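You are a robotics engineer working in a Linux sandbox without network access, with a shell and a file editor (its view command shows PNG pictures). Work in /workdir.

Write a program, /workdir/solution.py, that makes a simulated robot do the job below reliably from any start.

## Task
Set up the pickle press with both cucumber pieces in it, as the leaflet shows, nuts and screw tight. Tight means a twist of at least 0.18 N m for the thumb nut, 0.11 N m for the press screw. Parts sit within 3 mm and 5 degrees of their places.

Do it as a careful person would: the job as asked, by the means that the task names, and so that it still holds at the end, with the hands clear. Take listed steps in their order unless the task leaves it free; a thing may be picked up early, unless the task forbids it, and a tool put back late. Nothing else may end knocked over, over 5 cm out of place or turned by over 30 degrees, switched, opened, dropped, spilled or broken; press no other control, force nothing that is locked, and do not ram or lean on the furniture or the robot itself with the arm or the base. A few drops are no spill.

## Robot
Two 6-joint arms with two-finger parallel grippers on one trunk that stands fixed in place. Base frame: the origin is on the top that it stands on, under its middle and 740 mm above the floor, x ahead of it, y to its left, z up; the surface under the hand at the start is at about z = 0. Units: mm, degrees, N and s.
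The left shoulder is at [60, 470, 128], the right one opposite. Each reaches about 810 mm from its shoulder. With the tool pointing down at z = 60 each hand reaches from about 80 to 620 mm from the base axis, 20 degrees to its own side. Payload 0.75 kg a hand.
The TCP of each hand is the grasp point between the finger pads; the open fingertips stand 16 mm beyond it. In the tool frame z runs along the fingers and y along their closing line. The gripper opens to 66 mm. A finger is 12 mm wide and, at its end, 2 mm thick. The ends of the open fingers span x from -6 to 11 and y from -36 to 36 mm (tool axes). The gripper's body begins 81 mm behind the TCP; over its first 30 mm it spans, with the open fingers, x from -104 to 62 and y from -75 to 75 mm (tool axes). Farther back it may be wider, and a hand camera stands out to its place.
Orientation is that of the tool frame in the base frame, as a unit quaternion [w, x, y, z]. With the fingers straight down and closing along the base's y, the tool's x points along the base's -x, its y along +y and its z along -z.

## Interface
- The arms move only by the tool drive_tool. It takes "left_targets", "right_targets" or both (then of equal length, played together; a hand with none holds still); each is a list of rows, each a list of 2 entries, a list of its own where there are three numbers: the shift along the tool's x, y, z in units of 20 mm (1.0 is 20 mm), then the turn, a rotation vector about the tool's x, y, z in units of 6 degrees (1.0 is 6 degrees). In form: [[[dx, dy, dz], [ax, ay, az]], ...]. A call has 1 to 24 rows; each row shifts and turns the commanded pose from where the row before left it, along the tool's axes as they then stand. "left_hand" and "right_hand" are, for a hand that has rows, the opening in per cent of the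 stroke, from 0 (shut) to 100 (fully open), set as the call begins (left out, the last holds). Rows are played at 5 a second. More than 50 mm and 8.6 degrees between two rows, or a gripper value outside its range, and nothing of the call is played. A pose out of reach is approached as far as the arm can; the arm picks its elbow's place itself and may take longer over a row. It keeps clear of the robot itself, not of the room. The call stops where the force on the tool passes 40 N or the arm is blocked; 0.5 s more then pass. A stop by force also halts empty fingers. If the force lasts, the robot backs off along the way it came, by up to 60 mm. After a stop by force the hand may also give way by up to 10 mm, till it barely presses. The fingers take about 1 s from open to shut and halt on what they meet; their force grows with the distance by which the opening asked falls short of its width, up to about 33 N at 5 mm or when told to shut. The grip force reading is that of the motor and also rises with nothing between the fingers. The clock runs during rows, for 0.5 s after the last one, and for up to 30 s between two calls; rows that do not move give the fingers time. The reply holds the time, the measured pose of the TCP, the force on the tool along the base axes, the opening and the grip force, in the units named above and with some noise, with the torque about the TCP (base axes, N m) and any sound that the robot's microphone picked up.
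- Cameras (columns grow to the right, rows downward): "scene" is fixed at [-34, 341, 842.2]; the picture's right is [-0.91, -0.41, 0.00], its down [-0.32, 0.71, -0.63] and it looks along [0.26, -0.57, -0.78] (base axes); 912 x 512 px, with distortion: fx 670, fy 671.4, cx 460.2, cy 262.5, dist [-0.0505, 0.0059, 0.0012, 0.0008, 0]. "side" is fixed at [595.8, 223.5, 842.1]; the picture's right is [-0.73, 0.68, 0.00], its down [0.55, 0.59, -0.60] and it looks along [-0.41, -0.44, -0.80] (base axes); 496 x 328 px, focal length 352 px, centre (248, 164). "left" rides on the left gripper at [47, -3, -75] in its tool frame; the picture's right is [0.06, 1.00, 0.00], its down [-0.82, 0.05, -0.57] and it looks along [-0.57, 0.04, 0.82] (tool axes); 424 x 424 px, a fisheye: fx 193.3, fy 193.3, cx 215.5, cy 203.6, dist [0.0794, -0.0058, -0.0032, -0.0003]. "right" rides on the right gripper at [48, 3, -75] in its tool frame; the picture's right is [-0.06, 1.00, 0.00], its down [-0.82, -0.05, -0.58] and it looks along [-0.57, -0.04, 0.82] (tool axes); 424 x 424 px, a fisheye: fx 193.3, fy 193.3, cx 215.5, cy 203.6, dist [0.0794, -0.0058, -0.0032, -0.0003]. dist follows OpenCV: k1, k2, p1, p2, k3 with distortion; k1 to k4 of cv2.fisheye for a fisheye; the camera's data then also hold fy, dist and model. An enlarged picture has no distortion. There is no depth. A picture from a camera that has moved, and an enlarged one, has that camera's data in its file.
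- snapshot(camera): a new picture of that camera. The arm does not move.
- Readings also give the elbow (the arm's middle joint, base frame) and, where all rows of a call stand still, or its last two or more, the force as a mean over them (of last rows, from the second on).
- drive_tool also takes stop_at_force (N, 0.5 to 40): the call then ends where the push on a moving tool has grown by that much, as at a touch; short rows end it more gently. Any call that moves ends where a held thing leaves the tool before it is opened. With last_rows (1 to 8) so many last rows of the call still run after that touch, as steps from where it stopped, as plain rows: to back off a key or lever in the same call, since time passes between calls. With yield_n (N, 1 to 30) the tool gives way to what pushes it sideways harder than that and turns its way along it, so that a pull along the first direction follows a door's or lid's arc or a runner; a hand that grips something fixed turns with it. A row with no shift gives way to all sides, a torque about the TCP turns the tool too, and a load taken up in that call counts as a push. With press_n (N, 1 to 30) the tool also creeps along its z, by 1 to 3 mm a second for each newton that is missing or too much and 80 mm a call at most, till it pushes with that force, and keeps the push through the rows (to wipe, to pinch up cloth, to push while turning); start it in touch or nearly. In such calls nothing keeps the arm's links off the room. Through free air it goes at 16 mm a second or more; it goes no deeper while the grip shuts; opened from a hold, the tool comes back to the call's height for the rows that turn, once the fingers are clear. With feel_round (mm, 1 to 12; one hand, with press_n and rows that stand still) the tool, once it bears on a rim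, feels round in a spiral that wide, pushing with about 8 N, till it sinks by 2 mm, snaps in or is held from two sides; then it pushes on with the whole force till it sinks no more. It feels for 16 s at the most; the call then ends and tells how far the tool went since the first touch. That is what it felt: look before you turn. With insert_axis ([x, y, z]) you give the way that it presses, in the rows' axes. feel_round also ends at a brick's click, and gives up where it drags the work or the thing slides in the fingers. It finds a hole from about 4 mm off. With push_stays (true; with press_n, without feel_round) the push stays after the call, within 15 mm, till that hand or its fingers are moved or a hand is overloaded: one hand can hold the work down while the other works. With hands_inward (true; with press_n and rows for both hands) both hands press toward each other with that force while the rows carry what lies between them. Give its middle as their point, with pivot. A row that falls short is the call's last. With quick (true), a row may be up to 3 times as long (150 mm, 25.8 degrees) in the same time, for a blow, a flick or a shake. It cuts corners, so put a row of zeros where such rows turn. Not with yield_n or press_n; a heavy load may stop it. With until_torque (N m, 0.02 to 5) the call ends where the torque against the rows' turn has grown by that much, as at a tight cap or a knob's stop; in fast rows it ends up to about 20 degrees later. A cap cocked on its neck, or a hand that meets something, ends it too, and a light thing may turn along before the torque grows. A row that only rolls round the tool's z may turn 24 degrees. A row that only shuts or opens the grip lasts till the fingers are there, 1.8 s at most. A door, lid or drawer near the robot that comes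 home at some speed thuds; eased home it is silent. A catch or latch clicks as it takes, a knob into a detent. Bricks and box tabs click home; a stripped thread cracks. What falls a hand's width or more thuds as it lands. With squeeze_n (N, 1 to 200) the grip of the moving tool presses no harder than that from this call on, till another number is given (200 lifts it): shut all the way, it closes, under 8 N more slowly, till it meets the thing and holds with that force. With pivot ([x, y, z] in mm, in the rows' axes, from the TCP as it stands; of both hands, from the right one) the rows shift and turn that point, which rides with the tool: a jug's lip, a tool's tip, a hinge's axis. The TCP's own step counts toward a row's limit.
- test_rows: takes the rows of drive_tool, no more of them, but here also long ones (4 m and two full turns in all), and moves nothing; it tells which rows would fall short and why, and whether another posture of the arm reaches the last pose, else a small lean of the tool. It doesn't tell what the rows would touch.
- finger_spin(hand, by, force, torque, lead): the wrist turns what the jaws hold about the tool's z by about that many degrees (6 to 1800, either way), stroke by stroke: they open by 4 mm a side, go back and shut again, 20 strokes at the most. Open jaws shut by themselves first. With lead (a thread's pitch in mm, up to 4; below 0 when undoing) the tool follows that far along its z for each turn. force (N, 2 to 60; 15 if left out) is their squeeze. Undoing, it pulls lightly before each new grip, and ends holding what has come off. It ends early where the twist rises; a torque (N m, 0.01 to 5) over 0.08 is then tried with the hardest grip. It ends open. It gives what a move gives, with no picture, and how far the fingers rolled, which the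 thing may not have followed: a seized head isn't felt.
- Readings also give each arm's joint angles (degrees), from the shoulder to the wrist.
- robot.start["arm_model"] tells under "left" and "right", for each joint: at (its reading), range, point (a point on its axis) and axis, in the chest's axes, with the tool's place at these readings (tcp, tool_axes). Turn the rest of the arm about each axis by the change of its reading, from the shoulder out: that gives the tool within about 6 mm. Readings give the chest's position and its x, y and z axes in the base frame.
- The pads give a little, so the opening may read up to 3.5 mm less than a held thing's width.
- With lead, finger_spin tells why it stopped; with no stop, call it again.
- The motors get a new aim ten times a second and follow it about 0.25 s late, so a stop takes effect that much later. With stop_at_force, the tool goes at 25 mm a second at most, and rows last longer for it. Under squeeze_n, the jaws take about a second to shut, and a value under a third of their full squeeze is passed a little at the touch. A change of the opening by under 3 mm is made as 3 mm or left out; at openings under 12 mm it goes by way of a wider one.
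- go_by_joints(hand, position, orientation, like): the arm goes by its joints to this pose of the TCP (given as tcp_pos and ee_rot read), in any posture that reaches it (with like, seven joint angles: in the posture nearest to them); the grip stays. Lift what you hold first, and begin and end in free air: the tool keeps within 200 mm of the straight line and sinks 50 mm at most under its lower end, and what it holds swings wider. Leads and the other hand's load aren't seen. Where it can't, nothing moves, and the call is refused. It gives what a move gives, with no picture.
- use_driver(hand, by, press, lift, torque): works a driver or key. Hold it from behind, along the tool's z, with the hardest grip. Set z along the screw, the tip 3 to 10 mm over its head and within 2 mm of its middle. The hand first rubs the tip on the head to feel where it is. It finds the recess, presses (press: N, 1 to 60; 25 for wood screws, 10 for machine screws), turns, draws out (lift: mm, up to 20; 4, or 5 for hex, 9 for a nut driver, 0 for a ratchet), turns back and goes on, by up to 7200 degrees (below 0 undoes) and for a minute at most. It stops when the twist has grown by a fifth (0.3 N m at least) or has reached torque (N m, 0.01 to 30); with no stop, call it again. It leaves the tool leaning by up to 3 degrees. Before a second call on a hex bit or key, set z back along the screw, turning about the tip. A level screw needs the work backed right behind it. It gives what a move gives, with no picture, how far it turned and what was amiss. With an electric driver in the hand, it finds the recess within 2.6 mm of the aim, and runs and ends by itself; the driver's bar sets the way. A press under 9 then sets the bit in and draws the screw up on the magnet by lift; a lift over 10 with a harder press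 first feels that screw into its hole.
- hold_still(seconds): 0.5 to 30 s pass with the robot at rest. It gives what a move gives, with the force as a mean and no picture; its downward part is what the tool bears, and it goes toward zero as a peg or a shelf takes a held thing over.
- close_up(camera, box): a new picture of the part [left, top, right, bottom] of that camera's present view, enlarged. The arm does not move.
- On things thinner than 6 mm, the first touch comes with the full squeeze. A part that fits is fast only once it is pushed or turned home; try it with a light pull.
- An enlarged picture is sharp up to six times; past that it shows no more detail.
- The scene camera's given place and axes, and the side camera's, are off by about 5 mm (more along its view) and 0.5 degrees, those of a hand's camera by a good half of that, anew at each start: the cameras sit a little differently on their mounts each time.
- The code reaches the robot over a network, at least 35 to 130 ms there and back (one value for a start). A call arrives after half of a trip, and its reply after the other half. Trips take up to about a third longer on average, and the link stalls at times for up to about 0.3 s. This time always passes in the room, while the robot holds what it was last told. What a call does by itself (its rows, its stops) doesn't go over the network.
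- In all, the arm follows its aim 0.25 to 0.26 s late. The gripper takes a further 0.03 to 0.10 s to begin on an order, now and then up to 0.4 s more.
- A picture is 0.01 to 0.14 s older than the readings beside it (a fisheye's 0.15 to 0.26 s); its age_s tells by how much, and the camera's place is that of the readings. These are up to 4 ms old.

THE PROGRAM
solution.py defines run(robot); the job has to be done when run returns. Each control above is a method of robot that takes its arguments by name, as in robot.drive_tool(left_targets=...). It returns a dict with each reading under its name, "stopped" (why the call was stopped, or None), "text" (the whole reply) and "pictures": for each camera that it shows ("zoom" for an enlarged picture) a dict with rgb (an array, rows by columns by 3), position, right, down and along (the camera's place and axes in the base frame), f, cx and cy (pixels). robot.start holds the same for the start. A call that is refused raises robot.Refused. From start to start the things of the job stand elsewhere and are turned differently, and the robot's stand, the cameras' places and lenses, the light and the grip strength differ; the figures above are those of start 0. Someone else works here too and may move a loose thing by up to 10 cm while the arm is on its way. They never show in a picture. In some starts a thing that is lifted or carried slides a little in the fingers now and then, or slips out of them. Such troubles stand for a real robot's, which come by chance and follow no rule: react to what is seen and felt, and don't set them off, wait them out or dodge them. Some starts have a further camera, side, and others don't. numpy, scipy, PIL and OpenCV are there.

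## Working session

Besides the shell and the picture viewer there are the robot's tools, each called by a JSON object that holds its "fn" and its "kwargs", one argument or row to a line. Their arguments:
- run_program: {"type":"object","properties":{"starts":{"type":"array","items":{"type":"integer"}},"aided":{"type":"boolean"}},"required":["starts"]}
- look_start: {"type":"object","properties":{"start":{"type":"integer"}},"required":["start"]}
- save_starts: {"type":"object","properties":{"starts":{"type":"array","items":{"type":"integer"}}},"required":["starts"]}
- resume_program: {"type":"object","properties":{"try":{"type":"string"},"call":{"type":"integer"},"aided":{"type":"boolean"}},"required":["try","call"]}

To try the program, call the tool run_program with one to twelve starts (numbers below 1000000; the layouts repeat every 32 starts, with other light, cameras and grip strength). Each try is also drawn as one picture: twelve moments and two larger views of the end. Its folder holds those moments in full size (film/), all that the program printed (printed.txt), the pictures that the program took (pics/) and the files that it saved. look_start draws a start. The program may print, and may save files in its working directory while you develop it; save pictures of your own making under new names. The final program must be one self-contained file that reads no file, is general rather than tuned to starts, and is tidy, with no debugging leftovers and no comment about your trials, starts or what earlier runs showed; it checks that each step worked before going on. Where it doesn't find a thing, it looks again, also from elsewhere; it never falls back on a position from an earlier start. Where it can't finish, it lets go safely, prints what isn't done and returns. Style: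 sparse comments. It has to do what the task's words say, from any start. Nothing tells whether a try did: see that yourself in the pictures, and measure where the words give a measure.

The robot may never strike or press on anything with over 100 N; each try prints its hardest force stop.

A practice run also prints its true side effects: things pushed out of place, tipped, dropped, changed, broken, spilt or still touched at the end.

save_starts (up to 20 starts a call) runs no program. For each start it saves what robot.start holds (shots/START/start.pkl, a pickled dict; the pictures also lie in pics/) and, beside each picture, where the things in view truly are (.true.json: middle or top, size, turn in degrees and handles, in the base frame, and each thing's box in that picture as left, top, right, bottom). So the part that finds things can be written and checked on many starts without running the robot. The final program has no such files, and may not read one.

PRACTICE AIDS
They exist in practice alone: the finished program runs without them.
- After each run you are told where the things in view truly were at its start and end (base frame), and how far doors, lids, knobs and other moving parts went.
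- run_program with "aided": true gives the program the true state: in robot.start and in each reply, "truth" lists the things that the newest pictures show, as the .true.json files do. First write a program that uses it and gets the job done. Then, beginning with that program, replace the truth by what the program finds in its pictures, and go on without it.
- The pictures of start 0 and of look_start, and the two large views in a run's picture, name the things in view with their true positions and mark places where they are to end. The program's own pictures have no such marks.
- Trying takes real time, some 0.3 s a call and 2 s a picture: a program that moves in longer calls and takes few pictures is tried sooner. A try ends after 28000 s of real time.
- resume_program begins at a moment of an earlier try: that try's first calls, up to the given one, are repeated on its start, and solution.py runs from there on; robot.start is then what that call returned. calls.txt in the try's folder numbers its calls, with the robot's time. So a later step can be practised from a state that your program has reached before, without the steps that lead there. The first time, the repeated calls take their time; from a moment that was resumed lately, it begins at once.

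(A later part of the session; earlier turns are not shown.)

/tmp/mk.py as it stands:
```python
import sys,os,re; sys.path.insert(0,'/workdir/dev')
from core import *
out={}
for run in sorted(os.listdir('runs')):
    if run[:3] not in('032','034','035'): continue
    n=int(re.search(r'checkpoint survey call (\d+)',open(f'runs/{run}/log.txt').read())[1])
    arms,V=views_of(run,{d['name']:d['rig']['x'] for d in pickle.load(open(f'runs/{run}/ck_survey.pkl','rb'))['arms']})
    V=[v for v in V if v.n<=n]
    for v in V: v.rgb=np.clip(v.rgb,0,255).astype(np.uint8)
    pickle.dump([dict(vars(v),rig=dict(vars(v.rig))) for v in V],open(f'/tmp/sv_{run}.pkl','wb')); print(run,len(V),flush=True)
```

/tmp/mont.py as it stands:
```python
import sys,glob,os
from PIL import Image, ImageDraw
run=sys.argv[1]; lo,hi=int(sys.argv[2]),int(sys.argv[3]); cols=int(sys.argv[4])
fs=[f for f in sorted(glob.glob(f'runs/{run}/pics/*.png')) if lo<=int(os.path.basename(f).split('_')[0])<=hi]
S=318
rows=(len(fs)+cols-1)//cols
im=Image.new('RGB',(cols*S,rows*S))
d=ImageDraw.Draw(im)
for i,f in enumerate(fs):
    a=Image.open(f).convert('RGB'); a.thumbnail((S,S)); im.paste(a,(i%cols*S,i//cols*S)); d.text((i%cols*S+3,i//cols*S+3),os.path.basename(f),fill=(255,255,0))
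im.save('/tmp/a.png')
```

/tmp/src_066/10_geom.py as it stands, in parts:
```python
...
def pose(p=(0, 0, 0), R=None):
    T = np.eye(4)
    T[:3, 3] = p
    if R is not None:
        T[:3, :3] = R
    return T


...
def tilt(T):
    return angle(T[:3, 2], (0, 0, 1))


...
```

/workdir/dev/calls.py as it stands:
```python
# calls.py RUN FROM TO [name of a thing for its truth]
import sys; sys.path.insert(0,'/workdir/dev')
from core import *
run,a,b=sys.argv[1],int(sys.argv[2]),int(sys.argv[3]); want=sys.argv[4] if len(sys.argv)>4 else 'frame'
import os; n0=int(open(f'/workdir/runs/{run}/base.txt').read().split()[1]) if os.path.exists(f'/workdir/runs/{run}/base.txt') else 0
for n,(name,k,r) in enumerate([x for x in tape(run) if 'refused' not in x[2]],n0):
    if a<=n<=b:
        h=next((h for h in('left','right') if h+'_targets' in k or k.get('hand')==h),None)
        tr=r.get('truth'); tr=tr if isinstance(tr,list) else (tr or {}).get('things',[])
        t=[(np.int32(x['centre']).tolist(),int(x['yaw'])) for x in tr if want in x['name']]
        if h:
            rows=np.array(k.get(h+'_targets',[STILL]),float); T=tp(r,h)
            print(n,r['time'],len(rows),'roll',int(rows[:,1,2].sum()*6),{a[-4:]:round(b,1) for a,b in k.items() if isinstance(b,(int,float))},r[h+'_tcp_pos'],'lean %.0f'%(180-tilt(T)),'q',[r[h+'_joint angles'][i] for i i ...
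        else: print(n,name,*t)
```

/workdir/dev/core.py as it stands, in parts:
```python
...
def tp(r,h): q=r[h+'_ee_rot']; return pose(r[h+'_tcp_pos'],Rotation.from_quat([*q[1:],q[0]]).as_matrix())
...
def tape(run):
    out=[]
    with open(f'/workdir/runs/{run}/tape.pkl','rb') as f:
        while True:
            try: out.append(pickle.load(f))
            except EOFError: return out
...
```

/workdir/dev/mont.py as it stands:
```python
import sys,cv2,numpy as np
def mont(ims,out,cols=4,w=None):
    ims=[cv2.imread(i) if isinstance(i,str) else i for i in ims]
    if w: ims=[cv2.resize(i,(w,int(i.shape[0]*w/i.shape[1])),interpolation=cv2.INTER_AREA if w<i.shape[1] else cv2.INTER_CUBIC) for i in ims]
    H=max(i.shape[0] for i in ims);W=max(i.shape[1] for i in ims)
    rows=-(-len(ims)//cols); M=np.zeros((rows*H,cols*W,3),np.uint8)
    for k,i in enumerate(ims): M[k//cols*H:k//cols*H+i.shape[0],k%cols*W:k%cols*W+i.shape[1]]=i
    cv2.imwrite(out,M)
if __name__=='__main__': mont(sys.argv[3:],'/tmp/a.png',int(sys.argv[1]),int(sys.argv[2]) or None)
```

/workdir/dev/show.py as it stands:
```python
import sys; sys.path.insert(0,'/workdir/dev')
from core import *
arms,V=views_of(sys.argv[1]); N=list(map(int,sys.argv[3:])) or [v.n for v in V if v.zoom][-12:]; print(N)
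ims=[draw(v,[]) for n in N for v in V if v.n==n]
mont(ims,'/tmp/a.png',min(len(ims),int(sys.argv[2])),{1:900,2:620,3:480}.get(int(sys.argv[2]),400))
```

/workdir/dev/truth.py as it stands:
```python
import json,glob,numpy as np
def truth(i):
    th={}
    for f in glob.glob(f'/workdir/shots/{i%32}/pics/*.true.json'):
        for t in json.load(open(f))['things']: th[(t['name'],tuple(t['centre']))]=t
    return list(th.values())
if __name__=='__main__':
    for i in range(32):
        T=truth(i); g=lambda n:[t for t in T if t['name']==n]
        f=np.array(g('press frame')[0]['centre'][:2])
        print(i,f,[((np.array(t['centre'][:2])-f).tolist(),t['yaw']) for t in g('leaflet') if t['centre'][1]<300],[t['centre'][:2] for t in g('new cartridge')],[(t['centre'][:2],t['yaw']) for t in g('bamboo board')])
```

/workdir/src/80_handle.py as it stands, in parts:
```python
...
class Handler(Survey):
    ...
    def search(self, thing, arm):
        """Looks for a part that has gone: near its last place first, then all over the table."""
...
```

```bash
cd /workdir && cut -c1-260 runs/069_start66/log.txt | tail -50; python3 dev/calls.py 069_start66 50 72 | cut -c1-260
```

```text
[ 120.2] == checkpoint survey call 50
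[ 120.2] PLAN dish [360.22 136.88   0.31] left final=True cost 2.6 lean 0 G [20. 41. 42.] goal [346.73 -68.39  22.27] tilt 0>0
[ 126.3]   refit #53 True dish [360.69 137.83   0.59] h92.0 t0.1 s0.92/153
[ 130.4]   picked #56 w 2.3 off [-0.82  0.   -2.05 -0.03 -0.16  0.04]
[ 137.7]   refit #60 True dish [349.43 -74.21  56.07] h91.5 t5.3 s0.45/50
[ 137.7]   inspect #60 w 2.7 off [-3.98 -0.17  3.71  0.56  6.68 -0.72] dish [349.43 -74.21  56.07] h91.5 t5.3 s0.45/50
[ 137.7]   refit #60 False frame [346.79 -68.41   0.27] h90.2 t0.2 s0.87/3599
[ 147.3]   refit #63 False frame [346.79 -68.41   0.27] h90.2 t0.2 s0.87/3599
[ 153.4]   refit #65 False frame [346.79 -68.41   0.27] h90.2 t0.2 s0.87/3599
[ 161.1]   refit #67 False frame [346.79 -68.41   0.27] h90.2 t0.2 s0.87/3599
[ 168.0]   refit #69 False frame [346.79 -68.41   0.27] h90.2 t0.2 s0.87/3599
[ 174.0]   refit #71 False frame [346.79 -68.41   0.27] h90.2 t0.2 s0.87/3599
[ 174.0] !! find_frame Failed the press frame was not found again 1617
[ 174.0] Traceback (most recent call last):
  File "trial", line 13, in run
  File "x", line 4, in <module>
  File "solution.py", line 1873, in seat_dish
    self.bring(dish, lambda: halves(self.room.frame.T @ shift(z=SEAT_Z)), put)
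    ~~~~~~~~~~^^^^^^^^^^^^^^^^^^^^^^^^^^^^^^^^^^^^^^^^^^^^^^^^^^^^^^^^^^^^^^^^
  File "solution.py", line 1711, in bring
    if arrived(thing) or self.advance(thing, goals(), put):
                         ~~~~~~~~~~~~^^^^^^^^^^^^^^^^^^^^^
  File "solution.py", line 1706, in advance
    return move.final and put(move.arm, move.grip, inv(self.room.frame.T) @ move.goal)
                          ~~~^^^^^^^^^^^^^^^^^^^^^^^^^^^^^^^^^^^^^^^^^^^^^^^^^^^^^^^^^
  File "solution.py", line 1868, in put
    self.build_in(arm, grip, place, 25, SEAT_TOP - SEAT_Z, FAIR * (0.9, 0.9, 1, 1, 1, 0.6), 8)
    ~~~~~~~~~~~~~^^^^^^^^^^^^^^^^^^^^^^^^^^^^^^^^^^^^^^^^^^^^^^^^^^^^^^^^^^^^^^^^^^^^^^^^^^^^^
  File "solution.py", line 1644, in build_in
    self.hover(arm, grip, place, height, aside)
    ~~~~~~~~~~^^^^^^^^^^^^^^^^^^^^^^^^^^^^^^^^^
  File "solution.py", line 1635, in hover
    self.find_frame(arm)
    ~~~~~~~~~~~~~~~^^^^^
  File "hooks", line 40, in g
  File "solution.py", line 1617, in find_frame
    raise Failed("the press frame was not found again")
<run_path>.Failed: the press frame was not found again

[ 174.0] wall 296
50 120.2 1 roll 0 {} [294.6, -389.5, 290.2] lean 1 q [-20.1, 98.6, 19.8] w 66.1 F [0.0, 0.5, -0.1]
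51 126.3 22 roll 86 {'hand': 100.0} [316.1, 151.4, 92.3] lean 2 q [13.7, 98.5, -34.3] w 66.1 F [1.1, -0.1, 2.1]
52 snapshot
53 close_up
54 127.8 3 roll 0 {'hand': 39.4} [317.0, 153.4, 73.0] lean 2 q [15.0, 100.7, -34.4] w 25.8 F [0.0, -1.3, 1.4]
55 129.2 4 roll 0 {} [317.5, 154.6, 43.2] lean 2 q [17.5, 103.3, -34.5] w 25.8 F [-0.6, -0.4, 1.6]
56 130.4 2 roll 0 {'ze_n': 200, 'hand': 0.0} [317.2, 155.0, 41.1] lean 2 q [17.8, 103.3, -34.5] w 2.3 F [-2.4, 1.5, 3.1]
57 131.8 4 roll 0 {} [319.4, 152.4, 51.5] lean 2 q [17.2, 101.9, -34.5] w 2.3 F [0.1, 0.5, -4.6]
58 137.7 22 roll 3 {} [305.4, -51.7, 100.8] lean 3 q [51.3, 32.7, -21.8] w 2.7 F [-3.2, 8.5, 7.4]
59 snapshot
60 close_up
61 144.3 24 roll -44 {} [300.0, 383.2, 289.6] lean 2 q [-19.1, 97.9, -21.6] w 2.3 F [3.7, -0.9, 0.7]
62 147.3 12 roll -54 {'hand': 100.0} [346.5, -72.6, 280.5] lean 7 q [26.8, 41.8, 1.7] w 66.1 F [-5.9, -8.1, -5.5]
63 snapshot
64 153.4 14 roll -64 {'hand': 100.0} [373.7, -115.1, 277.8] lean 18 q [23.6, 49.2, -72.2] w 66.1 F [7.2, 6.2, 4.4]
65 snapshot
66 161.1 22 roll 130 {'hand': 100.0} [296.2, -62.0, 278.0] lean 16 q [23.0, 49.8, 74.8] w 66.1 F [0.1, -0.8, -2.5]
67 snapshot
68 168.0 18 roll -76 {'hand': 100.0} [422.4, -120.8, 268.3] lean 22 q [34.9, 32.7, -19.7] w 66.1 F [-8.0, -6.0, -5.4]
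69 snapshot
70 174.0 16 roll -37 {'hand': 100.0} [242.9, -7.0, 254.1] lean 20 q [33.3, 38.1, -32.3] w 66.1 F [2.4, 11.6, 5.5]
71 snapshot
```

View /workdir/runs/069_start66/film.png

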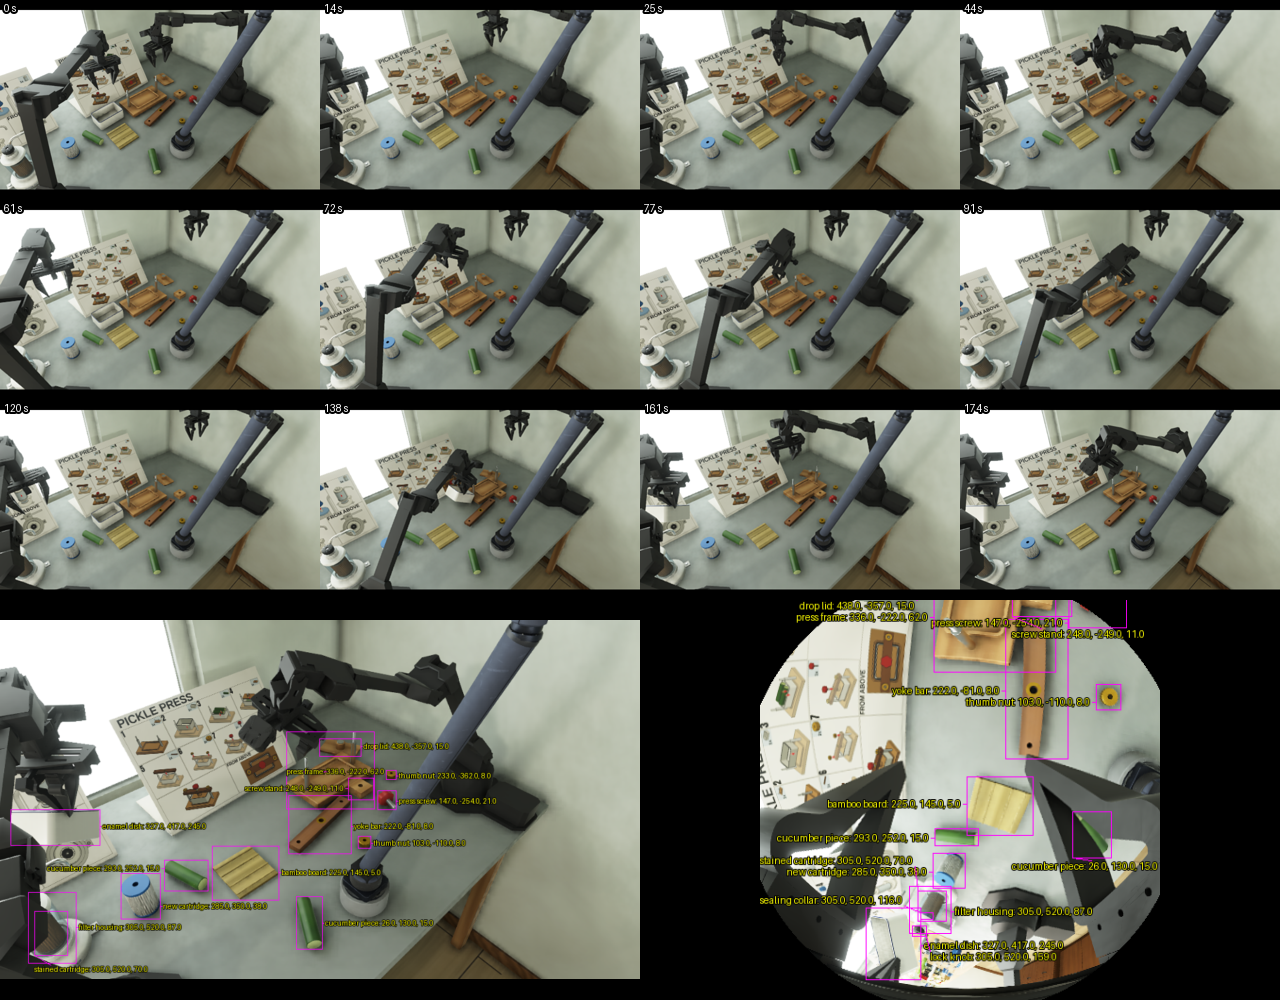

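```bash
cd /workdir && cat dev/core.py | head -60; cat dev/calls.py; python3 dev/show.py 069_start66 3 52 53 59 60 63 65
```

```text
import glob,pickle,sys,time
sys.path.insert(0,'/workdir/dev')
for _f in sorted(glob.glob('/workdir/src/*.py')): exec(compile(open(_f).read(),_f,'exec'))
from mont import mont
from truth import truth
np.set_printoptions(precision=2,suppress=True,linewidth=170)
SHO={'left':vec(60,470,128),'right':vec(60,-470,128)}
def tp(r,h): q=r[h+'_ee_rot']; return pose(r[h+'_tcp_pos'],Rotation.from_quat([*q[1:],q[0]]).as_matrix())
def load(run,rigs=None):
    d=pickle.load(open(f'/workdir/runs/{run}/rec.pkl','rb'))
    rigs=rigs or {h:Rig(SHO[h],inv(tp(d['start'],h))@camera_pose(d['start']['pictures'][h])) for h in SHO}
    V=[]
    for r in d['rec']:
        h=r['cam']; v=View(r['pic'],rigs[h],joints(SHO[h],tp(r['read'],h)),r['read'][h+'_gripper_width']) if h in SHO else View(r['pic'])
        v.tag=r['tag']; v.cam=h; v.zoom=r['box'] is not None; V.append(v)
    return rigs,V
NAMES={'enamel dish':'dish','cucumber piece':'cucumber','drop lid':'lid','yoke bar':'yoke','thumb nut':'nut','press screw':'screw','bamboo board':'board','screw stand':'stand','press frame':'frame'}
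def true_things(i):
    out=[]
    for t in truth(i):
        k=NAMES.get(t['name']); c=t['centre']
        if k=='cucumber': out.append(Thing(k,flat(*c,t['yaw'])@turn(y=90)))
        elif k=='screw': out.append(Thing(k,flat(*c,t['yaw'])@turn(y=-90)@shift(z=20)))
        elif k: out.append(Thing(k,flat(c[0],c[1],0,t['yaw'])))
    return out
def draw(v,things,up=1.0,mask=False):
    im=cv2.resize(np.clip(v.rgb,0,255).astype(np.uint8)[...,::-1],None,fx=up,fy=up,interpolation=cv2.INTER_CUBIC)
    for t in things:
        for g in t.edges(v.origin):
            if len(g[0]):
                for u in v.project(apply(t.T,g[0])):
                    if abs(u).max()<3000: cv2.circle(im,(int(((u[0]+.5)*up-.5)*8),int(((u[1]+.5)*up-.5)*8)),7,(255,0,255),-1,cv2.LINE_AA,3)
    if mask:
        m=cv2.resize(v.mask,im.shape[1::-1],interpolation=cv2.INTER_NEAREST); cv2.drawContours(im,cv2.findContours(m,cv2.RETR_LIST,cv2.CHAIN_APPROX_NONE)[0],-1,(0,255,255),1)
    return im
def report(matches):
    import collections; D=collections.defaultdict(list)
    for m in matches:
        r=-misses(m)/m['scale']
        for k in set(m['group']): s=(m['group']==k); D[(m['thing'].kind,k)].append((r[s&m['found']],s.sum()))
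    for k in sorted(D):
        r=np.concatenate([x[0] for x in D[k]]); n=sum(x[1] for x in D[k])
        if len(r): print(k[0],int(k[1]),f'{len(r)}/{n} out {np.median(r):.2f} mad {np.median(abs(r-np.median(r))):.2f}')
def tape(run):
    out=[]
    with open(f'/workdir/runs/{run}/tape.pkl','rb') as f:
        while True:
            try: out.append(pickle.load(f))
            except EOFError: return out
def views_of(run,X=None):
    """all hand views of a run, rebuilt from its tape"""
    Tp=tape(run); dec=lambda p:dict(p,rgb=cv2.imdecode(p['rgb'],1))
    import os; root,n0=run,0
    while os.path.exists(f'/workdir/runs/{root}/base.txt'):
        root,n=open(f'/workdir/runs/{root}/base.txt').read().split(); n0=n0 or int(n)
    s0=pickle.load(open(f'/workdir/runs/{root}/tape.pkl','rb'))[2]
    class R: start=dict(s0,pictures={c:dec(p) for c,p in s0['pictures'].items()})
    arms={h:Arm(R,h,Room()) for h in SHO}; V=[]
    if X is None:
        try: X=pickle.load(open(f'/workdir/runs/{run}/rigs.pkl','rb'))
# calls.py RUN FROM TO [name of a thing for its truth]
import sys; sys.path.insert(0,'/workdir/dev')
from core import *
run,a,b=sys.argv[1],int(sys.argv[2]),int(sys.argv[3]); want=sys.argv[4] if len(sys.argv)>4 else 'frame'
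import os; n0=int(open(f'/workdir/runs/{run}/base.txt').read().split()[1]) if os.path.exists(f'/workdir/runs/{run}/base.txt') else 0
for n,(name,k,r) in enumerate([x for x in tape(run) if 'refused' not in x[2]],n0):
    if a<=n<=b:
        h=next((h for h in('left','right') if h+'_targets' in k or k.get('hand')==h),None)
        tr=r.get('truth'); tr=tr if isinstance(tr,list) else (tr or {}).get('things',[])
        t=[(np.int32(x['centre']).tolist(),int(x['yaw'])) for x in tr if want in x['name']]
        if h:
            rows=np.array(k.get(h+'_targets',[STILL]),float); T=tp(r,h)
            print(n,r['time'],len(rows),'roll',int(rows[:,1,2].sum()*6),{a[-4:]:round(b,1) for a,b in k.items() if isinstance(b,(int,float))},r[h+'_tcp_pos'],'lean %.0f'%(180-tilt(T)),'q',[r[h+'_joint angles'][i] for i in(1,3,6)],'w',r[h+'_gripper_width'],'F',r[h+'_force'],*t)
        else: print(n,name,*t)
[52, 53, 59, 60, 63, 65]
```

View /tmp/a.png

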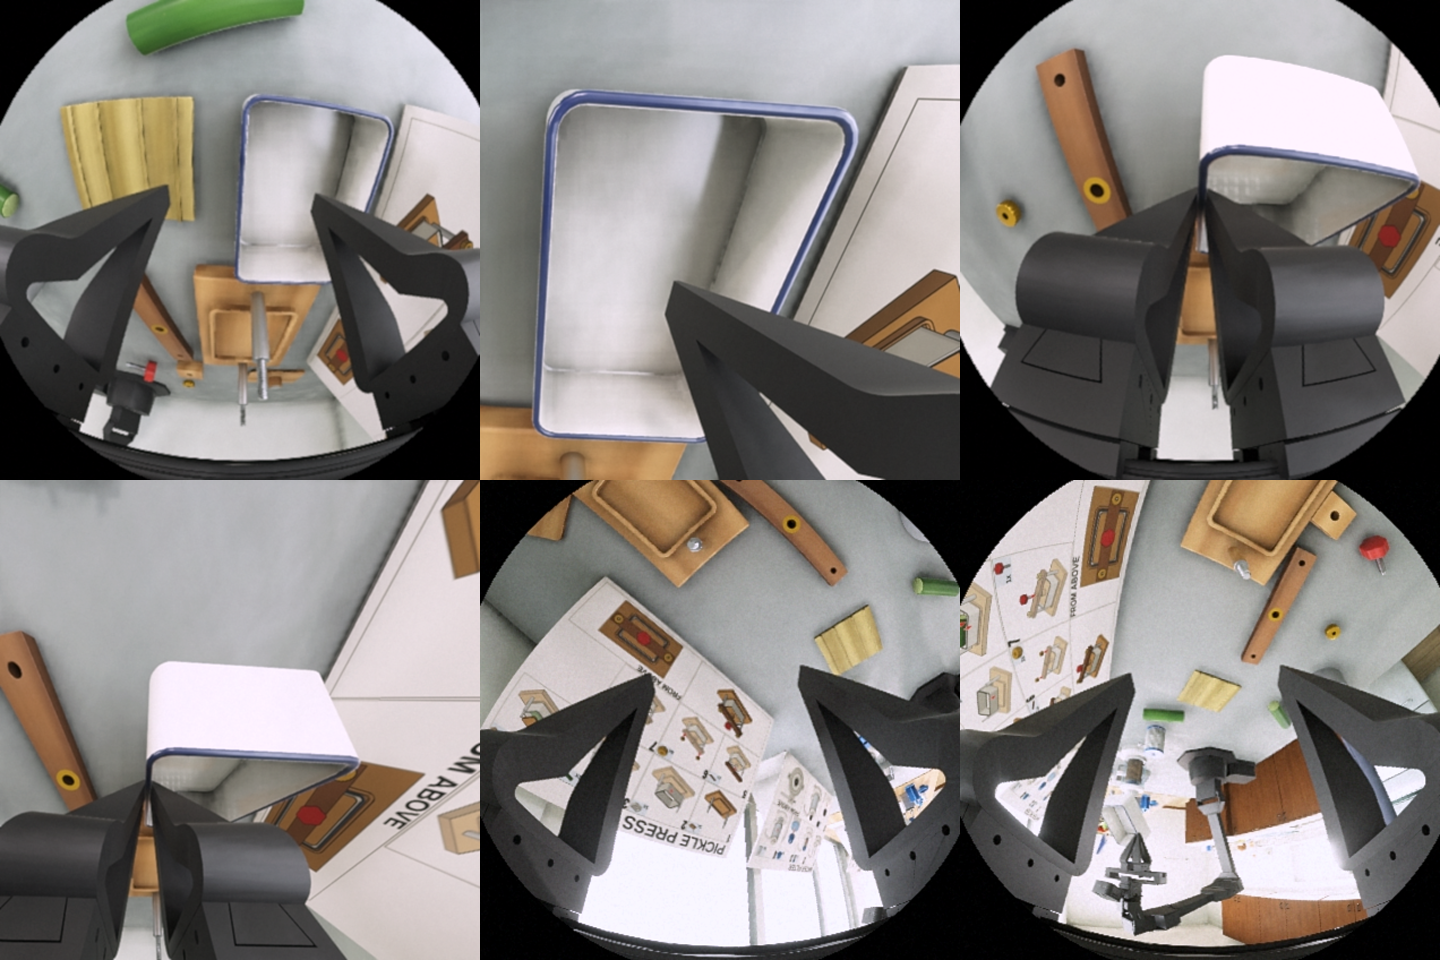

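```bash
cd /workdir && cat > /tmp/path.py <<'E'
import sys; sys.path.insert(0,'/workdir/dev')
from core import *
Tp=[x for x in tape('069_start66') if 'refused' not in x[2]]
T=tp(Tp[57][2],'left')
for row in Tp[58][1]['left_targets']:
    T=T@pose(np.array(row[0])*20,Rotation.from_rotvec(np.radians(np.array(row[1])*6)).as_matrix()); print(T[:3,3],round(180-tilt(T)))
print(Tp[57][2]['text']); print(Tp[58][2]['text'])
E
python3 /tmp/path.py | cut -c1-150
python3 - <<'E'
import glob,re,collections
rows=[]
for f in sorted(glob.glob('/workdir/runs/0[3-6]*/log.txt')):
    G=None
    for l in open(f):
        m=re.search(r'PLAN dish .* lean (\d+) G \[(.*?)\]',l)
        if m: G=[float(x) for x in m.group(2).split()]; lean=m.group(1)
        m=re.search(r'inspect .* off \[(.*?)\] dish .* s([\d.]+)/',l)
        if m and G:
            o=[float(x) for x in m.group(1).split()]; rows.append((f.split('/')[-2],round(abs(G[0])),lean,o,float(m.group(2)))); G=None
print(collections.Counter((r[1],r[2]) for r in rows))
for r in rows:
    if abs(r[3][4])>2.5 or r[4]<0.6: print(r)
E
```

```text
[321.18 149.3   77.87] 2
[321.11 149.11 105.14] 2
[321.04 148.98 132.42] 2
[321.   148.9  159.69] 2
[320.95 148.89 186.97] 2
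[320.95 148.89 186.97] 2
[325.2  123.52 175.05] 2
[328.53  93.53 177.22] 3
[329.29  63.3  178.23] 4
[327.25  33.11 178.03] 6
[322.29   3.32 176.59] 8
[314.29 -25.74 173.85] 10
[303.15 -53.55 169.81] 11
[303.15 -53.55 169.81] 11
[302.48 -52.95 146.83] 9
[301.83 -52.5  121.24] 6
[301.11 -51.91  95.54] 4
[300.38 -51.28  69.85] 3
[300.38 -51.28  69.85] 3
[300.38 -51.28  69.85] 3
[300.38 -51.28  69.85] 3
[300.38 -51.28  69.85] 3
time: 131.8
left_tcp_pos: [319.4, 152.4, 51.5]
left_ee_rot: [0.003, 0.665, 0.746, -0.016]
left_force: [0.1, 0.5, -4.6]
left_ft_torque: [-0.04, -0.01, 0.02]
left_gripper_width: 2.3
left_finger_force: 32.7
left_joint angles: [49.9, 17.2, 0.0, 101.9, 1.9, 60.3, -34.5]
left_elbow: [153.9, 358.9, 396.9]
right_tcp_pos: [294.5, -389.5, 290.4]
right_ee_rot: [0.002, 0.011, 1.0, 0.005]
right_force: [-0.3, 0.4, 0.4]
right_ft_torque: [0.0, 0.03, 0.0]
right_gripper_width: 66.1
right_finger_force: 0.2
right_joint angles: [18.5, -20.2, 0.0, 98.6, 0.5, 101.2, 19.8]
right_elbow: [15.0, -484.9, 430.0]
left joints allow a turn about the tool's z of: [140.0, -210.0]
chest position: [-0.0, -0.1, 127.9]
chest axes: [[1.0, 0.0, 0.0], [0.0, 1.0, 0.0], [0.0, 0.0, 1.0]]
time: 137.7
left_tcp_pos: [305.4, -51.7, 100.8]
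left_ee_rot: [0.01, 0.682, 0.731, -0.021]
left_force: [-3.2, 8.5, 7.4]
left_mean force: [-4.21, 9.78, 5.85]
left_ft_torque: [-0.07, -0.09, 0.21]
left_gripper_width: 2.7
left_finger_force: 32.8
left_joint angles: [64.2, 51.3, 0.0, 32.7, 1.8, 94.1, -21.8]
left_elbow: [178.1, 225.9, 269.0]
right_tcp_pos: [294.4, -389.5, 290.5]
right_ee_rot: [0.002, 0.011, 1.0, 0.005]
right_force: [0.8, 0.4, 0.5]
right_mean force: [0.47, -0.16, 0.08]
right_ft_torque: [0.01, -0.04, 0.02]
right_gripper_width: 66.1
right_finger_force: 0.0
right_joint angles: [18.5, -20.2, 0.0, 98.6, 0.5, 101.2, 19.9]
right_elbow: [15.0, -484.9, 430.0]
left joints allow a turn about the tool's z of: [150.0, -190.0]
chest position: [-0.0, -0.1, 127.9]
chest axes: [[1.0, 0.0, 0.0001], [0.0, 1.0, 0.0], [-0.0001, 0.0, 1.0]]
Counter({(20, '0'): 51, (3, '16'): 48, (6, '28'): 34, (23, '16'): 28, (0, '0'): 16, (0, '4'): 2, (26, '28'): 2})
('034_start72', 20, '0', [14.86, 0.22, 6.41, 0.9, 22.97, -0.34], 0.96)
('035_start78', 20, '0', [9.27, 0.47, 5.32, -0.32, 16.18, -0.27], 0.98)
('035_start81', 23, '16', [3.48, 0.29, -0.52, 0.09, 3.43, -0.1], 0.96)
('035_start85', 20, '0', [10.37, 0.07, 2.23, 0.28, 17.7, -0.23], 0.94)
('039_start97', 0, '0', [14.2, 0.16, -0.15, 0.54, 23.15, -0.05], 0.89)
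('039_start98', 20, '0', [-9.95, 1.16, -18.58, -0.65, -29.59, -1.29], 0.95)
('046_start113', 23, '16', [4.17, -0.37, -0.36, 0.61, 4.75, -0.29], 0.95)
('049_start123', 3, '16', [-5.89, -0.08, -5.26, 0.51, -4.57, -0.23], 0.85)
('051_start138', 20, '0', [1.45, 0.01, 2.31, 0.47, 4.3, 0.01], 0.98)
('051_start139', 23, '16', [5.36, -0.54, 0.68, 1.2, 4.28, -0.32], 0.92)
('053_start800027', 3, '16', [5.83, 0.27, 9.85, 0.16, 2.88, -0.19], 0.92)
('060_start163', 23, '16', [-0.33, 0.5, 0.87, -0.47, 2.83, 0.17], 0.91)
('069_start66', 20, '0', [-3.98, -0.17, 3.71, 0.56, 6.68, -0.72], 0.45)
```

```bash
cd /workdir && for s in 64 65 67 69 70 71 72 73 74 75 76; do echo "=== $s"; sed -n '/INJECT/,$p' runs/069_start$s/log.txt | grep -v "refit\|settle\|File\|~~\|self\." | cut -c1-170 | head -24; done
```

```text
=== 64
[ 266.8] INJECT B -1 1.0599240808026702
[ 266.8] PLAN yoke [ 267.07 -196.06   -0.39] right final=True cost 1.0 lean 0 G [20.  0. 19.] goal [ 393.36 -171.14   91.93] tilt 0>0
[ 277.7]   picked #154 w 33.1 off [-0.48 -0.03 -0.89  0.22 -0.54  0.13]
[ 282.6]   inspect #158 w 33.1 off [-0.52  0.24 -1.57  0.27 -0.48 -0.12] yoke [ 393.19 -171.75  148.46] h90.1 t0.2 s0.73/174
[ 295.0]   sink True [-0.09  0.19 -1.66] F [-4.2 -3.4  0.3]
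[ 297.8]   sink True [-0.83  0.48 -2.31] F [2.4 2.1 4.2]
[ 297.8]   lower #167 [ 0.83 -0.48  1.31  0.26 -0.43 -0.21] F [2.4 2.1 4.2]
[ 297.8]   sink True [-0.89  0.49 -2.4 ] F [2.4 2.1 4.2]
[ 297.8] INJECT pushed 1.3148553609256055
[ 302.3]   check #172 [-0.96 -1.09  0.32 -0.17 -0.01  0.07]
[ 303.8] == checkpoint fit_yoke call 173
[ 308.3] wall 405
=== 65
[ 274.1] INJECT B 1 -0.9401404255121553
[ 274.1] PLAN yoke [121.53  12.9   -0.06] right final=True cost 0.7 lean 0 G [20.  0. 19.] goal [288.63 -73.32  91.86] tilt 0>0
[ 282.1]   picked #156 w 33.2 off [-0.12 -0.04 -0.29  0.06  0.07 -0.05]
[ 287.6]   inspect #160 w 33.2 off [-0.03  0.15 -0.28 -0.03 -0.09 -0.18] yoke [290.69 -74.63 145.96] h89.1 t0.2 s0.71/170
[ 295.0]   sink True [ 0.25 -0.   -1.76] F [-2.9 -6.3 -1.8]
[ 303.1]   sink False [ -0.64  -0.5  -14.92] F [ -5.8 -10.8  16.5]
[ 303.1]   lower #169 [ 0.64  0.5  13.92  0.46 -0.34  0.59] F [ -5.8 -10.8  16.5]
[ 305.0]   sink True [-1.09 -0.11 -2.74] F [1.3 0.9 3.3]
[ 305.0] INJECT pushed 2.0000860907867946
[ 309.5]   check #175 [ 0.3  -0.68  0.28 -0.11  0.   -0.51]
[ 310.8] == checkpoint fit_yoke call 176
[ 315.0] wall 416
=== 67
[ 302.0] INJECT A 1 0.9349162016886385
[ 302.0] PLAN yoke [231.33 -74.18   0.15] right final=True cost 2.7 lean 0 G [20.  0. 19.] goal [339.64 -71.78  91.83] tilt 0>0
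[ 313.1]   sink True [0.41 1.14 1.23] F [ 3.8  6.3 -1.2]
[ 314.6]   picked #171 w 33.2 off [-1.23 -0.03 -1.    0.06 -0.1  -0.02]
[ 319.3]   inspect #175 w 33.2 off [-0.73  0.02 -1.56 -0.11 -0.08 -0.05] yoke [339.38 -71.1  147.35] h90.0 t0.5 s0.86/208
[ 325.1]   sink True [-0.38  0.15 -2.11] F [-3.7 -5.3  0.5]
[ 327.4]   lower #180 [ 0.58  0.54 17.93  1.51 -1.    0.16] F [ 1.3  1.7 13.1]
[ 327.4]   inspect #182 w 33.2 off [ 0.21  0.2  -4.4  -0.72  9.35  0.18] yoke [343.99 -72.27 112.63] h90.9 t7.8 s0.81/194
[ 331.2] UNHOOKED 183 [  0.77  -1.95 112.75  -1.82   0.66   0.92] [ 6.3  9.8 -6.1] 33.2
[ 334.3]   inspect #187 w 33.2 off [-0.16  0.31 -4.8  -0.54 14.13  0.53] yoke [341.82 -74.51 127.35] h90.1 t7.0 s0.81/206
[ 338.2] STOPPED drive_tool stopped in row 10 (right hand): the arm was blocked; the commanded pose is now the measured one
[ 343.2] STOPPED drive_tool stopped in row 10 (right hand): the arm was blocked; the commanded pose is now the measured one
[ 382.5] !! find_frame Failed the press frame was not found again 1617
[ 382.5] Traceback (most recent call last):
    raise Failed("the press frame was not found again")
<run_path>.Failed: the press frame was not found again

[ 382.5] wall 477
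=== 69
[ 312.5] INJECT A 1 -0.833317824375996
[ 312.5] PLAN yoke [ 244.84 -107.68   -0.32] right final=True cost 0.6 lean 0 G [20.  0. 19.] goal [ 396.45 -121.04   91.98] tilt 0>0
[ 316.4]   spot #174 True yoke [ 224.7  -219.42    0.01] h76.9 t0.0 s0.94/2352
[ 316.4] !! pick Retry  1464
[ 316.4] PLAN yoke [ 224.7  -219.42    0.01] right final=True cost 0.7 lean 0 G [20.  0. 19.] goal [ 396.45 -121.04   91.98] tilt 0>0
[ 320.5] !! pick Retry  1469
[ 320.5] PLAN yoke [ 227.59 -207.88    0.32] right final=True cost 0.7 lean 0 G [20.  0. 19.] goal [ 396.45 -121.04   91.98] tilt 0>0
[ 329.2]   picked #184 w 33.5 off [-1.75 -0.18  0.84 -0.   -0.22 -0.53]
[ 334.3]   inspect #188 w 33.5 off [-0.03  0.19 -7.31  1.18  6.82 -0.35] yoke [ 399.98 -122.24  158.38] h89.3 t6.7 s0.51/125
[ 345.0]   sink True [ 0.58 -1.35  1.49] F [-3.6 -2.9  0.7]
[ 352.2]   sink False [ -0.98  -0.81 -14.32] F [-5.9 -7.6 16.3]
[ 352.2]   lower #199 [ 0.98  0.81 13.32  1.23 -0.47 -0.16] F [-5.9 -7.6 16.3]
[ 352.2]   inspect #201 w 33.5 off [ -6.49  -0.21 -20.72  -0.82  13.64  -0.87] yoke [ 397.62 -116.01  119.22] h89.6 t5.7 s0.51/113
[ 356.3] UNHOOKED 202 [  1.14   4.01 124.44  -0.31   0.03  -0.52] [5.3 5.8 0.7] 33.5
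[ 359.3]   inspect #206 w 33.5 off [-11.44   0.22 -14.97  -1.22   9.81  -0.82] yoke [ 397.12 -116.17  138.8 ] h89.7 t3.7 s0.59/130
[ 370.6]   sink True [ 4.66 -3.73 -2.93] F [2.  9.9 9. ]
[ 377.6]   sink False [ 1.95 -2.93 -9.88] F [-11.1  -6.3  15.6]
[ 377.6]   lower #218 [-1.95  2.93  8.88  0.11  0.65 -0.93] F [-11.1  -6.3  15.6]
[ 387.4]   FIND_FRAME #225 frame [ 397.49 -125.12    0.28] h89.5 t0.1 s0.87/168
[ 391.9]   spot #229 False yoke [ 395.5  -118.24  100.61] h89.0 t0.7 s0.59/130
[ 395.9]   spot #231 False yoke [ 395.5  -118.24  100.61] h89.0 t0.7 s0.59/130
[ 402.7]   spot #234 False yoke [ 395.5  -118.24  100.61] h89.0 t0.7 s0.59/130
[ 419.2]   spot #244 False yoke [ 395.5  -118.24  100.61] h89.0 t0.7 s0.59/130
[ 438.5]   spot #255 False yoke [ 395.5  -118.24  100.61] h89.0 t0.7 s0.59/130
=== 70
[ 312.3] INJECT B -1 -0.9601605277509001
[ 312.3] PLAN yoke [ 223.05 -152.03   -0.35] right final=True cost 0.7 lean 0 G [20.  0. 19.] goal [ 345.17 -120.86   92.67] tilt 0>0
[ 320.8]   picked #168 w 33.2 off [-0.56  0.03 -0.6   0.14 -0.07  0.21]
[ 325.7]   inspect #172 w 33.2 off [-0.26  0.15 -0.68  0.04 -0.2  -0.18] yoke [ 345.9  -121.52  144.4 ] h90.4 t0.2 s0.77/180
[ 334.4]   sink True [-0.86  0.07 -0.21] F [-3.2 -5.6  1. ]
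[ 337.2]   lower #178 [ 1.82  0.22 19.15  1.12 -1.29 -0.26] F [-0.4 -4.  24.6]
[ 343.5]   sink False [ -1.81   0.08 -19.35] F [ -5.9 -10.4  21. ]
[ 343.5] INJECT pushed 18.284350041926942
[ 343.5]   inspect #183 w 33.2 off [-0.5   0.39 -1.39 -1.64 -8.66 -0.12] yoke [ 348.29 -121.07  111.29] h88.8 t8.6 s0.76/175
[ 347.8] UNHOOKED 184 [  0.48   0.76 117.88  -0.5    1.08  -1.58] [ -4.9  -6.4 -11.8] 33.1
[ 351.1]   inspect #188 w 33.1 off [ -3.06   0.2    3.23   0.04 -23.71   0.04] yoke [ 344.17 -119.12  126.96] h90.1 t13.5 s0.75/197
[ 355.1] STOPPED drive_tool stopped in row 10 (right hand): the force on the tool passed its limit at 40 N (the readings are from after the stop); the commanded pose is n
[ 397.0] !! find_frame Failed the press frame was not found again 1617
[ 397.0] Traceback (most recent call last):
    raise Failed("the press frame was not found again")
<run_path>.Failed: the press frame was not found again

[ 397.0] wall 496
=== 71
[ 297.6] INJECT A -1 -1.0940788207788508
[ 297.6] PLAN yoke [232.09 -48.24  -0.42] right final=True cost 0.7 lean 0 G [20.  0. 19.] goal [345.54 -68.94  91.92] tilt 0>0
[ 306.2]   picked #169 w 33.1 off [-1.43 -0.04  0.08  0.07 -0.21 -0.04]
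[ 311.0]   inspect #173 w 33.1 off [-1.3   0.31  0.29  0.09 -0.38  0.01] yoke [345.02 -69.03 147.9 ] h90.1 t0.6 s0.77/184
[ 321.9]   sink True [-0.36  0.38 -2.32] F [ 0.4 -0.4  4.3]
[ 324.2]   lower #182 [ 0.79 -1.26 22.67  1.42 -1.18 -0.15] F [ 0.6 -2.  15. ]
[ 324.2]   inspect #184 w 33.1 off [-1.64  0.4   0.91 -0.15 -5.23  0.19] yoke [348.57 -69.77 113.77] h88.9 t6.4 s0.75/173
[ 327.3] UNHOOKED 185 [  3.09  -1.96 119.01  -0.64   0.65  -1.5 ] [ -6.2 -11.2  -9. ] 33.1
[ 330.2]   inspect #189 w 33.1 off [ -4.05   0.68   4.11  -1.29 -17.36   0.05] yoke [345.48 -68.08 117.64] h89.6 t9.5 s0.75/191
[ 343.0]   sink True [-0.24 -1.51 -1.47] F [-3.3 -4.2 -1.3]
[ 345.4]   lower #198 [ 0.74  1.71 24.4   2.06 -1.4  -0.04] F [ 4.3 10.3 11.5]
[ 345.4]   inspect #200 w 33.1 off [ -5.25   0.66   5.4   -1.65 -22.67  -0.72] yoke [343.85 -65.23 114.8 ] h92.1 t7.4 s0.79/205
[ 348.3] UNHOOKED 201 [ -4.42  -1.3  120.69   0.07   0.66   1.27] [-4.4 -9.5 -9.9] 33.1
[ 351.9]   inspect #205 w 33.1 off [ -6.96   0.77   6.92  -1.91 -27.98  -0.72] yoke [343.59 -66.85 120.59] h91.2 t10.6 s0.75/202
[ 354.4] STOPPED drive_tool stopped in row 4 (right hand): the arm was blocked; the commanded pose is now the measured one
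[ 358.1] STOPPED drive_tool stopped in row 5 (right hand): the arm was blocked; the commanded pose is now the measured one
[ 362.4] STOPPED drive_tool stopped in row 6 (right hand): the force on the tool passed its limit at 40 N (the readings are from after the stop); the commanded pose is no
[ 364.3] !! find_frame Failed the right arm is held up on its way 1040
[ 364.3] Traceback (most recent call last):
    arm.travel(arm.rolled(T) if arm.held else T, None if arm.held else OPEN)
<run_path>.Failed: the right arm is held up on its way

[ 364.3] wall 461
=== 72
[ 287.6] INJECT A 1 1.09164668533079
[ 287.6] PLAN yoke [  92.76 -254.3    -0.35] right final=True cost 0.4 lean 0 G [20.  0. 19.] goal [342.47 -74.25  92.03] tilt 0>0
[ 296.1]   picked #167 w 33.1 off [ 0.54  0.03 -0.19 -0.07  0.19  0.  ]
[ 301.7]   inspect #171 w 33.1 off [ 1.85  0.01 -0.17 -0.1   0.14 -0.06] yoke [342.49 -73.94 149.71] h89.4 t0.5 s0.84/196
[ 313.9]   sink True [-0.49 -0.13 -1.19] F [ 0.  -1.5  1.6]
[ 316.3]   lower #181 [ 0.97  0.05 17.89  1.09 -1.09  0.  ] F [-0.1  2.7 11.6]
[ 316.3]   inspect #183 w 33.1 off [ 3.01  0.04 -3.29 -0.54  8.77 -0.26] yoke [345.34 -74.55 112.85] h90.5 t7.4 s0.80/188
[ 320.1] UNHOOKED 184 [  2.74  -2.35 114.24  -1.64   0.87   1.2 ] [ 5.2  9.6 -5.8] 33.1
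[ 323.1]   inspect #188 w 33.1 off [ 3.04 -0.08 -3.76 -0.24 12.85 -0.27] yoke [342.33 -74.36 127.92] h89.6 t6.0 s0.79/202
[ 326.7] STOPPED drive_tool stopped in row 10 (right hand): the arm was blocked; the commanded pose is now the measured one
[ 331.0] STOPPED drive_tool stopped in row 8 (right hand): the arm was blocked; the commanded pose is now the measured one
[ 334.9] STOPPED drive_tool stopped in row 6 (right hand): the arm was blocked; the commanded pose is now the measured one
[ 336.7] !! find_frame Failed the right arm is held up on its way 1040
[ 336.7] Traceback (most recent call last):
    arm.travel(arm.rolled(T) if arm.held else T, None if arm.held else OPEN)
<run_path>.Failed: the right arm is held up on its way

[ 336.7] wall 426
=== 73
[ 302.6] INJECT A 1 1.1947897299522108
[ 302.6] PLAN yoke [180.47 173.69  -0.21] left final=True cost 15.9 lean 28 G [-50.63   0.    20.12] goal [ 350.79 -168.23   92.36] tilt 0>0
[ 325.2]   picked #184 w 33.2 off [ 0.52  0.55 -0.42 -0.27  0.15  0.57]
[ 343.6]   inspect #190 w 33.2 off [ 0.7  -0.35 -0.56 -0.19 -0.41 -0.46] yoke [ 354.03 -167.17  145.51] h-89.8 t4.0 s0.85/252
[ 355.9]   sink True [-0.04  1.58  0.36] F [-2.7  4.4 -2. ]
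[ 358.3]   lower #199 [-0.54 -1.2  27.18 -2.06 -0.72  0.27] F [  7.1 -11.9  11.9]
[ 358.3]   inspect #201 w 33.1 off [-4.13 -0.28  4.09  0.27 -9.75  0.07] yoke [ 348.42 -169.53  113.14] h-88.6 t7.5 s0.76/227
[ 361.9] UNHOOKED 202 [  -5.53    0.48  117.72   -1.06    1.56 -178.85] [  7.6 -16.5  -0.5] 33.2
[ 365.1]   inspect #206 w 33.1 off [ -9.26  -0.14   8.01   0.43 -18.43   0.3 ] yoke [ 345.99 -166.22  121.13] h-91.0 t10.9 s0.71/226
[ 367.4] STOPPED drive_tool stopped in row 5 (left hand): the arm was blocked; the commanded pose is now the measured one
[ 371.6] STOPPED drive_tool stopped in row 7 (left hand): the arm was blocked; the commanded pose is now the measured one
[ 375.8] STOPPED drive_tool stopped in row 7 (left hand): the arm was blocked; the commanded pose is now the measured one
[ 377.2] !! find_frame Failed the left arm is held up on its way 1040
[ 377.2] Traceback (most recent call last):
    arm.travel(arm.rolled(T) if arm.held else T, None if arm.held else OPEN)
<run_path>.Failed: the left arm is held up on its way

[ 377.2] wall 478
=== 74
[ 284.5] INJECT A -1 -1.067687294365813
[ 284.5] PLAN yoke [136.26 -40.44   0.3 ] right final=True cost 0.6 lean 0 G [20.  0. 19.] goal [346.5  -70.8   92.05] tilt 0>0
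[ 293.5]   picked #154 w 33.0 off [ 0.74  0.08 -0.34 -0.16  0.04  0.08]
[ 299.0]   inspect #158 w 33.0 off [ 0.86  0.14 -0.48 -0.23  0.07  0.  ] yoke [346.61 -69.92 146.84] h90.5 t0.2 s0.73/170
[ 305.5]   sink True [-0.79  0.19 -2.32] F [-1.  -2.1  8.4]
[ 308.1]   lower #163 [ 0.97 -1.1  22.06  1.45 -1.27 -0.13] F [ 0.9 -1.4 13.8]
[ 308.1]   inspect #165 w 33.0 off [ 0.67  0.12  0.1  -0.3  -4.64 -0.  ] yoke [350.18 -71.76 113.48] h88.8 t6.3 s0.68/153
[ 311.2] UNHOOKED 166 [  3.1   -2.06 119.32  -0.49   0.47  -1.34] [ -5.9 -11.   -8.7] 33.0
[ 314.2]   inspect #170 w 33.0 off [ -1.74   0.13   3.85  -0.07 -16.31  -0.1 ] yoke [346.23 -69.59 123.93] h89.6 t10.1 s0.76/172
[ 326.7]   sink True [ 2.16 -1.42 -2.93] F [-5.7 -4.6 -3.8]
[ 332.9]   sink True [ 0.69 -1.68 -2.19] F [-5.1 -4.   0.4]
[ 332.9]   lower #181 [-0.69  1.68  1.19  0.41 -0.07 -0.68] F [-5.1 -4.   0.4]
[ 341.1]   FIND_FRAME #188 frame [359.28 -68.51   0.54] h78.7 t0.2 s0.98/191
[ 345.3]   FIND_FRAME #190 frame [359.36 -68.57  -0.28] h78.8 t0.1 s0.99/206
[ 345.3]   check #192 [-17.65   0.43  -5.62  -6.44  -6.43  11.9 ]
[ 345.3] PLAN yoke [341.92 -68.03  86.1 ] right final=True cost 3.7 lean 9 G [45.  0. 19.] goal [359.57 -68.46  91.72] tilt 9>0
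[ 361.9]   picked #202 w 33.0 off [ 0.94 -0.06 -0.37  0.19  0.2  -0.  ]
[ 365.7]   inspect #206 w 33.0 off [ 0.85  0.28 -0.28  0.38 -0.48  0.35] yoke [360.59 -68.3  149.07] h78.7 t1.3 s0.80/189
[ 369.5]   sink True [0.91 0.97 1.36] F [-1.8 -2.7 -0.5]
[ 371.7]   sink True [ 1.56  0.82 -2.22] F [7.1 9.4 3. ]
[ 371.7]   lower #209 [-1.56 -0.82  1.22 -0.26  0.28  0.04] F [7.1 9.4 3. ]
[ 376.1]   check #214 [-1.15 -1.1   0.11  0.09 -0.03  0.09]
[ 377.4] == checkpoint fit_yoke call 215
[ 381.6] wall 486
=== 75
[ 368.1] INJECT B 1 1.1086057859616776
[ 368.1] PLAN yoke [ 140.15 -236.27   -0.2 ] right final=True cost 1.2 lean 0 G [20.  0. 19.] goal [ 398.28 -163.82   91.79] tilt 0>0
[ 378.0]   picked #205 w 33.1 off [-1.05  0.08 -0.6  -0.19 -0.47  0.05]
[ 384.1]   inspect #209 w 33.1 off [-0.88  0.08  1.2  -0.36 -2.5   0.03] yoke [ 397.94 -161.62  148.37] h90.6 t2.6 s0.79/196
[ 398.8]   sink False [ 0.28 -1.07 -8.46] F [-4.  -3.1 14.9]
[ 398.8]   lower #219 [-0.28  1.07 34.46 -0.48  0.68 -0.02] F [-4.  -3.1 14.9]
[ 405.7]   sink False [  0.03  -1.02 -30.93] F [-5.6 -3.3 30.5]
[ 405.7] INJECT pushed 30.319202629727698
[ 405.7]   inspect #224 w 33.2 off [-1.78  0.13 -0.09 -0.24 -3.62  0.17] yoke [ 400.61 -161.55  123.82] h90.9 t1.4 s0.74/177
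[ 410.8] UNHOOKED 225 [  0.05   1.64 125.17  -0.13   0.37   1.02] [5.9 5.7 0. ] 33.1
[ 414.0]   inspect #229 w 33.1 off [-1.6   0.21 -1.03 -0.22 -3.75  0.28] yoke [ 397.58 -163.1   145.7 ] h90.2 t0.5 s0.83/195
[ 425.6]   sink True [-0.06 -0.32 -0.08] F [0.3 1.5 0.9]
[ 427.9]   sink True [ 0.93 -0.79 -1.22] F [4.5 4.3 0.4]
[ 427.9]   lower #238 [-0.93  0.79  0.22 -0.07 -0.03 -0.16] F [4.5 4.3 0.4]
[ 432.3]   check #243 [-0.76  0.66  0.05 -0.1   0.01 -0.24]
[ 433.8] == checkpoint fit_yoke call 244
[ 438.1] wall 484
=== 76
[ 313.3] INJECT A -1 -0.878807883663832
[ 313.3] PLAN yoke [ 275.8  -135.05    0.02] right final=True cost 0.9 lean 0 G [20.  0. 19.] goal [ 402.74 -112.18   91.57] tilt 0>0
[ 321.4]   picked #176 w 33.4 off [-0.75 -0.07 -1.53  0.04 -0.08 -0.17]
[ 326.3]   inspect #180 w 33.4 off [-0.41 -0.14 -0.92 -0.09  0.01  0.13] yoke [ 404.05 -112.16  144.21] h90.4 t0.3 s0.83/203
[ 332.9]   sink False [-1.45 -1.46 -6.81] F [ 1.3  1.7 16.2]
[ 332.9]   lower #184 [ 1.45  1.46 32.81 -0.33  0.28  0.16] F [ 1.3  1.7 16.2]
[ 332.9]   inspect #186 w 33.4 off [-0.47 -0.25 -0.8  -0.18 -0.22  0.03] yoke [ 406.27 -110.45  125.03] h90.7 t0.6 s0.72/176
[ 336.9] UNHOOKED 187 [  3.31   1.27 124.79  -0.1    0.16  -0.6 ] [6.1 7.1 0.3] 33.4
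[ 340.0]   inspect #191 w 33.4 off [-0.45 -0.1  -0.83 -0.31 -0.23  0.15] yoke [ 403.18 -113.16  145.38] h90.9 t0.6 s0.85/209
[ 348.2]   sink False [-1.25 -2.17 -6.9 ] F [ 1.3  2.  17. ]
[ 348.2]   lower #196 [ 1.25  2.17 32.9  -0.18  0.33 -0.16] F [ 1.3  2.  17. ]
[ 348.2]   inspect #198 w 33.4 off [-0.55 -0.11 -0.66 -0.4  -0.39  0.1 ] yoke [ 404.51 -110.07  124.61] h91.2 t0.7 s0.65/159
[ 352.1] UNHOOKED 199 [  0.91   2.42 125.05  -0.18   0.29  -0.07] [ 1.9  1.4 -2.1] 33.4
[ 355.2]   inspect #203 w 33.4 off [-0.58 -0.03 -0.64 -0.51 -0.46  0.17] yoke [ 402.56 -110.    145.89] h91.3 t0.4 s0.86/210
[ 366.3]   sink True [-0.6   1.91  2.22] F [0.5 0.5 1.3]
[ 369.3]   sink True [-0.03  1.3  -1.48] F [ 3.   1.3 14.6]
[ 369.3]   lower #212 [ 0.03 -1.3   0.48  0.05 -0.13 -0.03] F [ 3.   1.3 14.6]
[ 373.9]   check #217 [-1.23 -0.66  0.11 -0.1  -0.01  0.04]
[ 375.2] == checkpoint fit_yoke call 218
[ 379.7] wall 436
```

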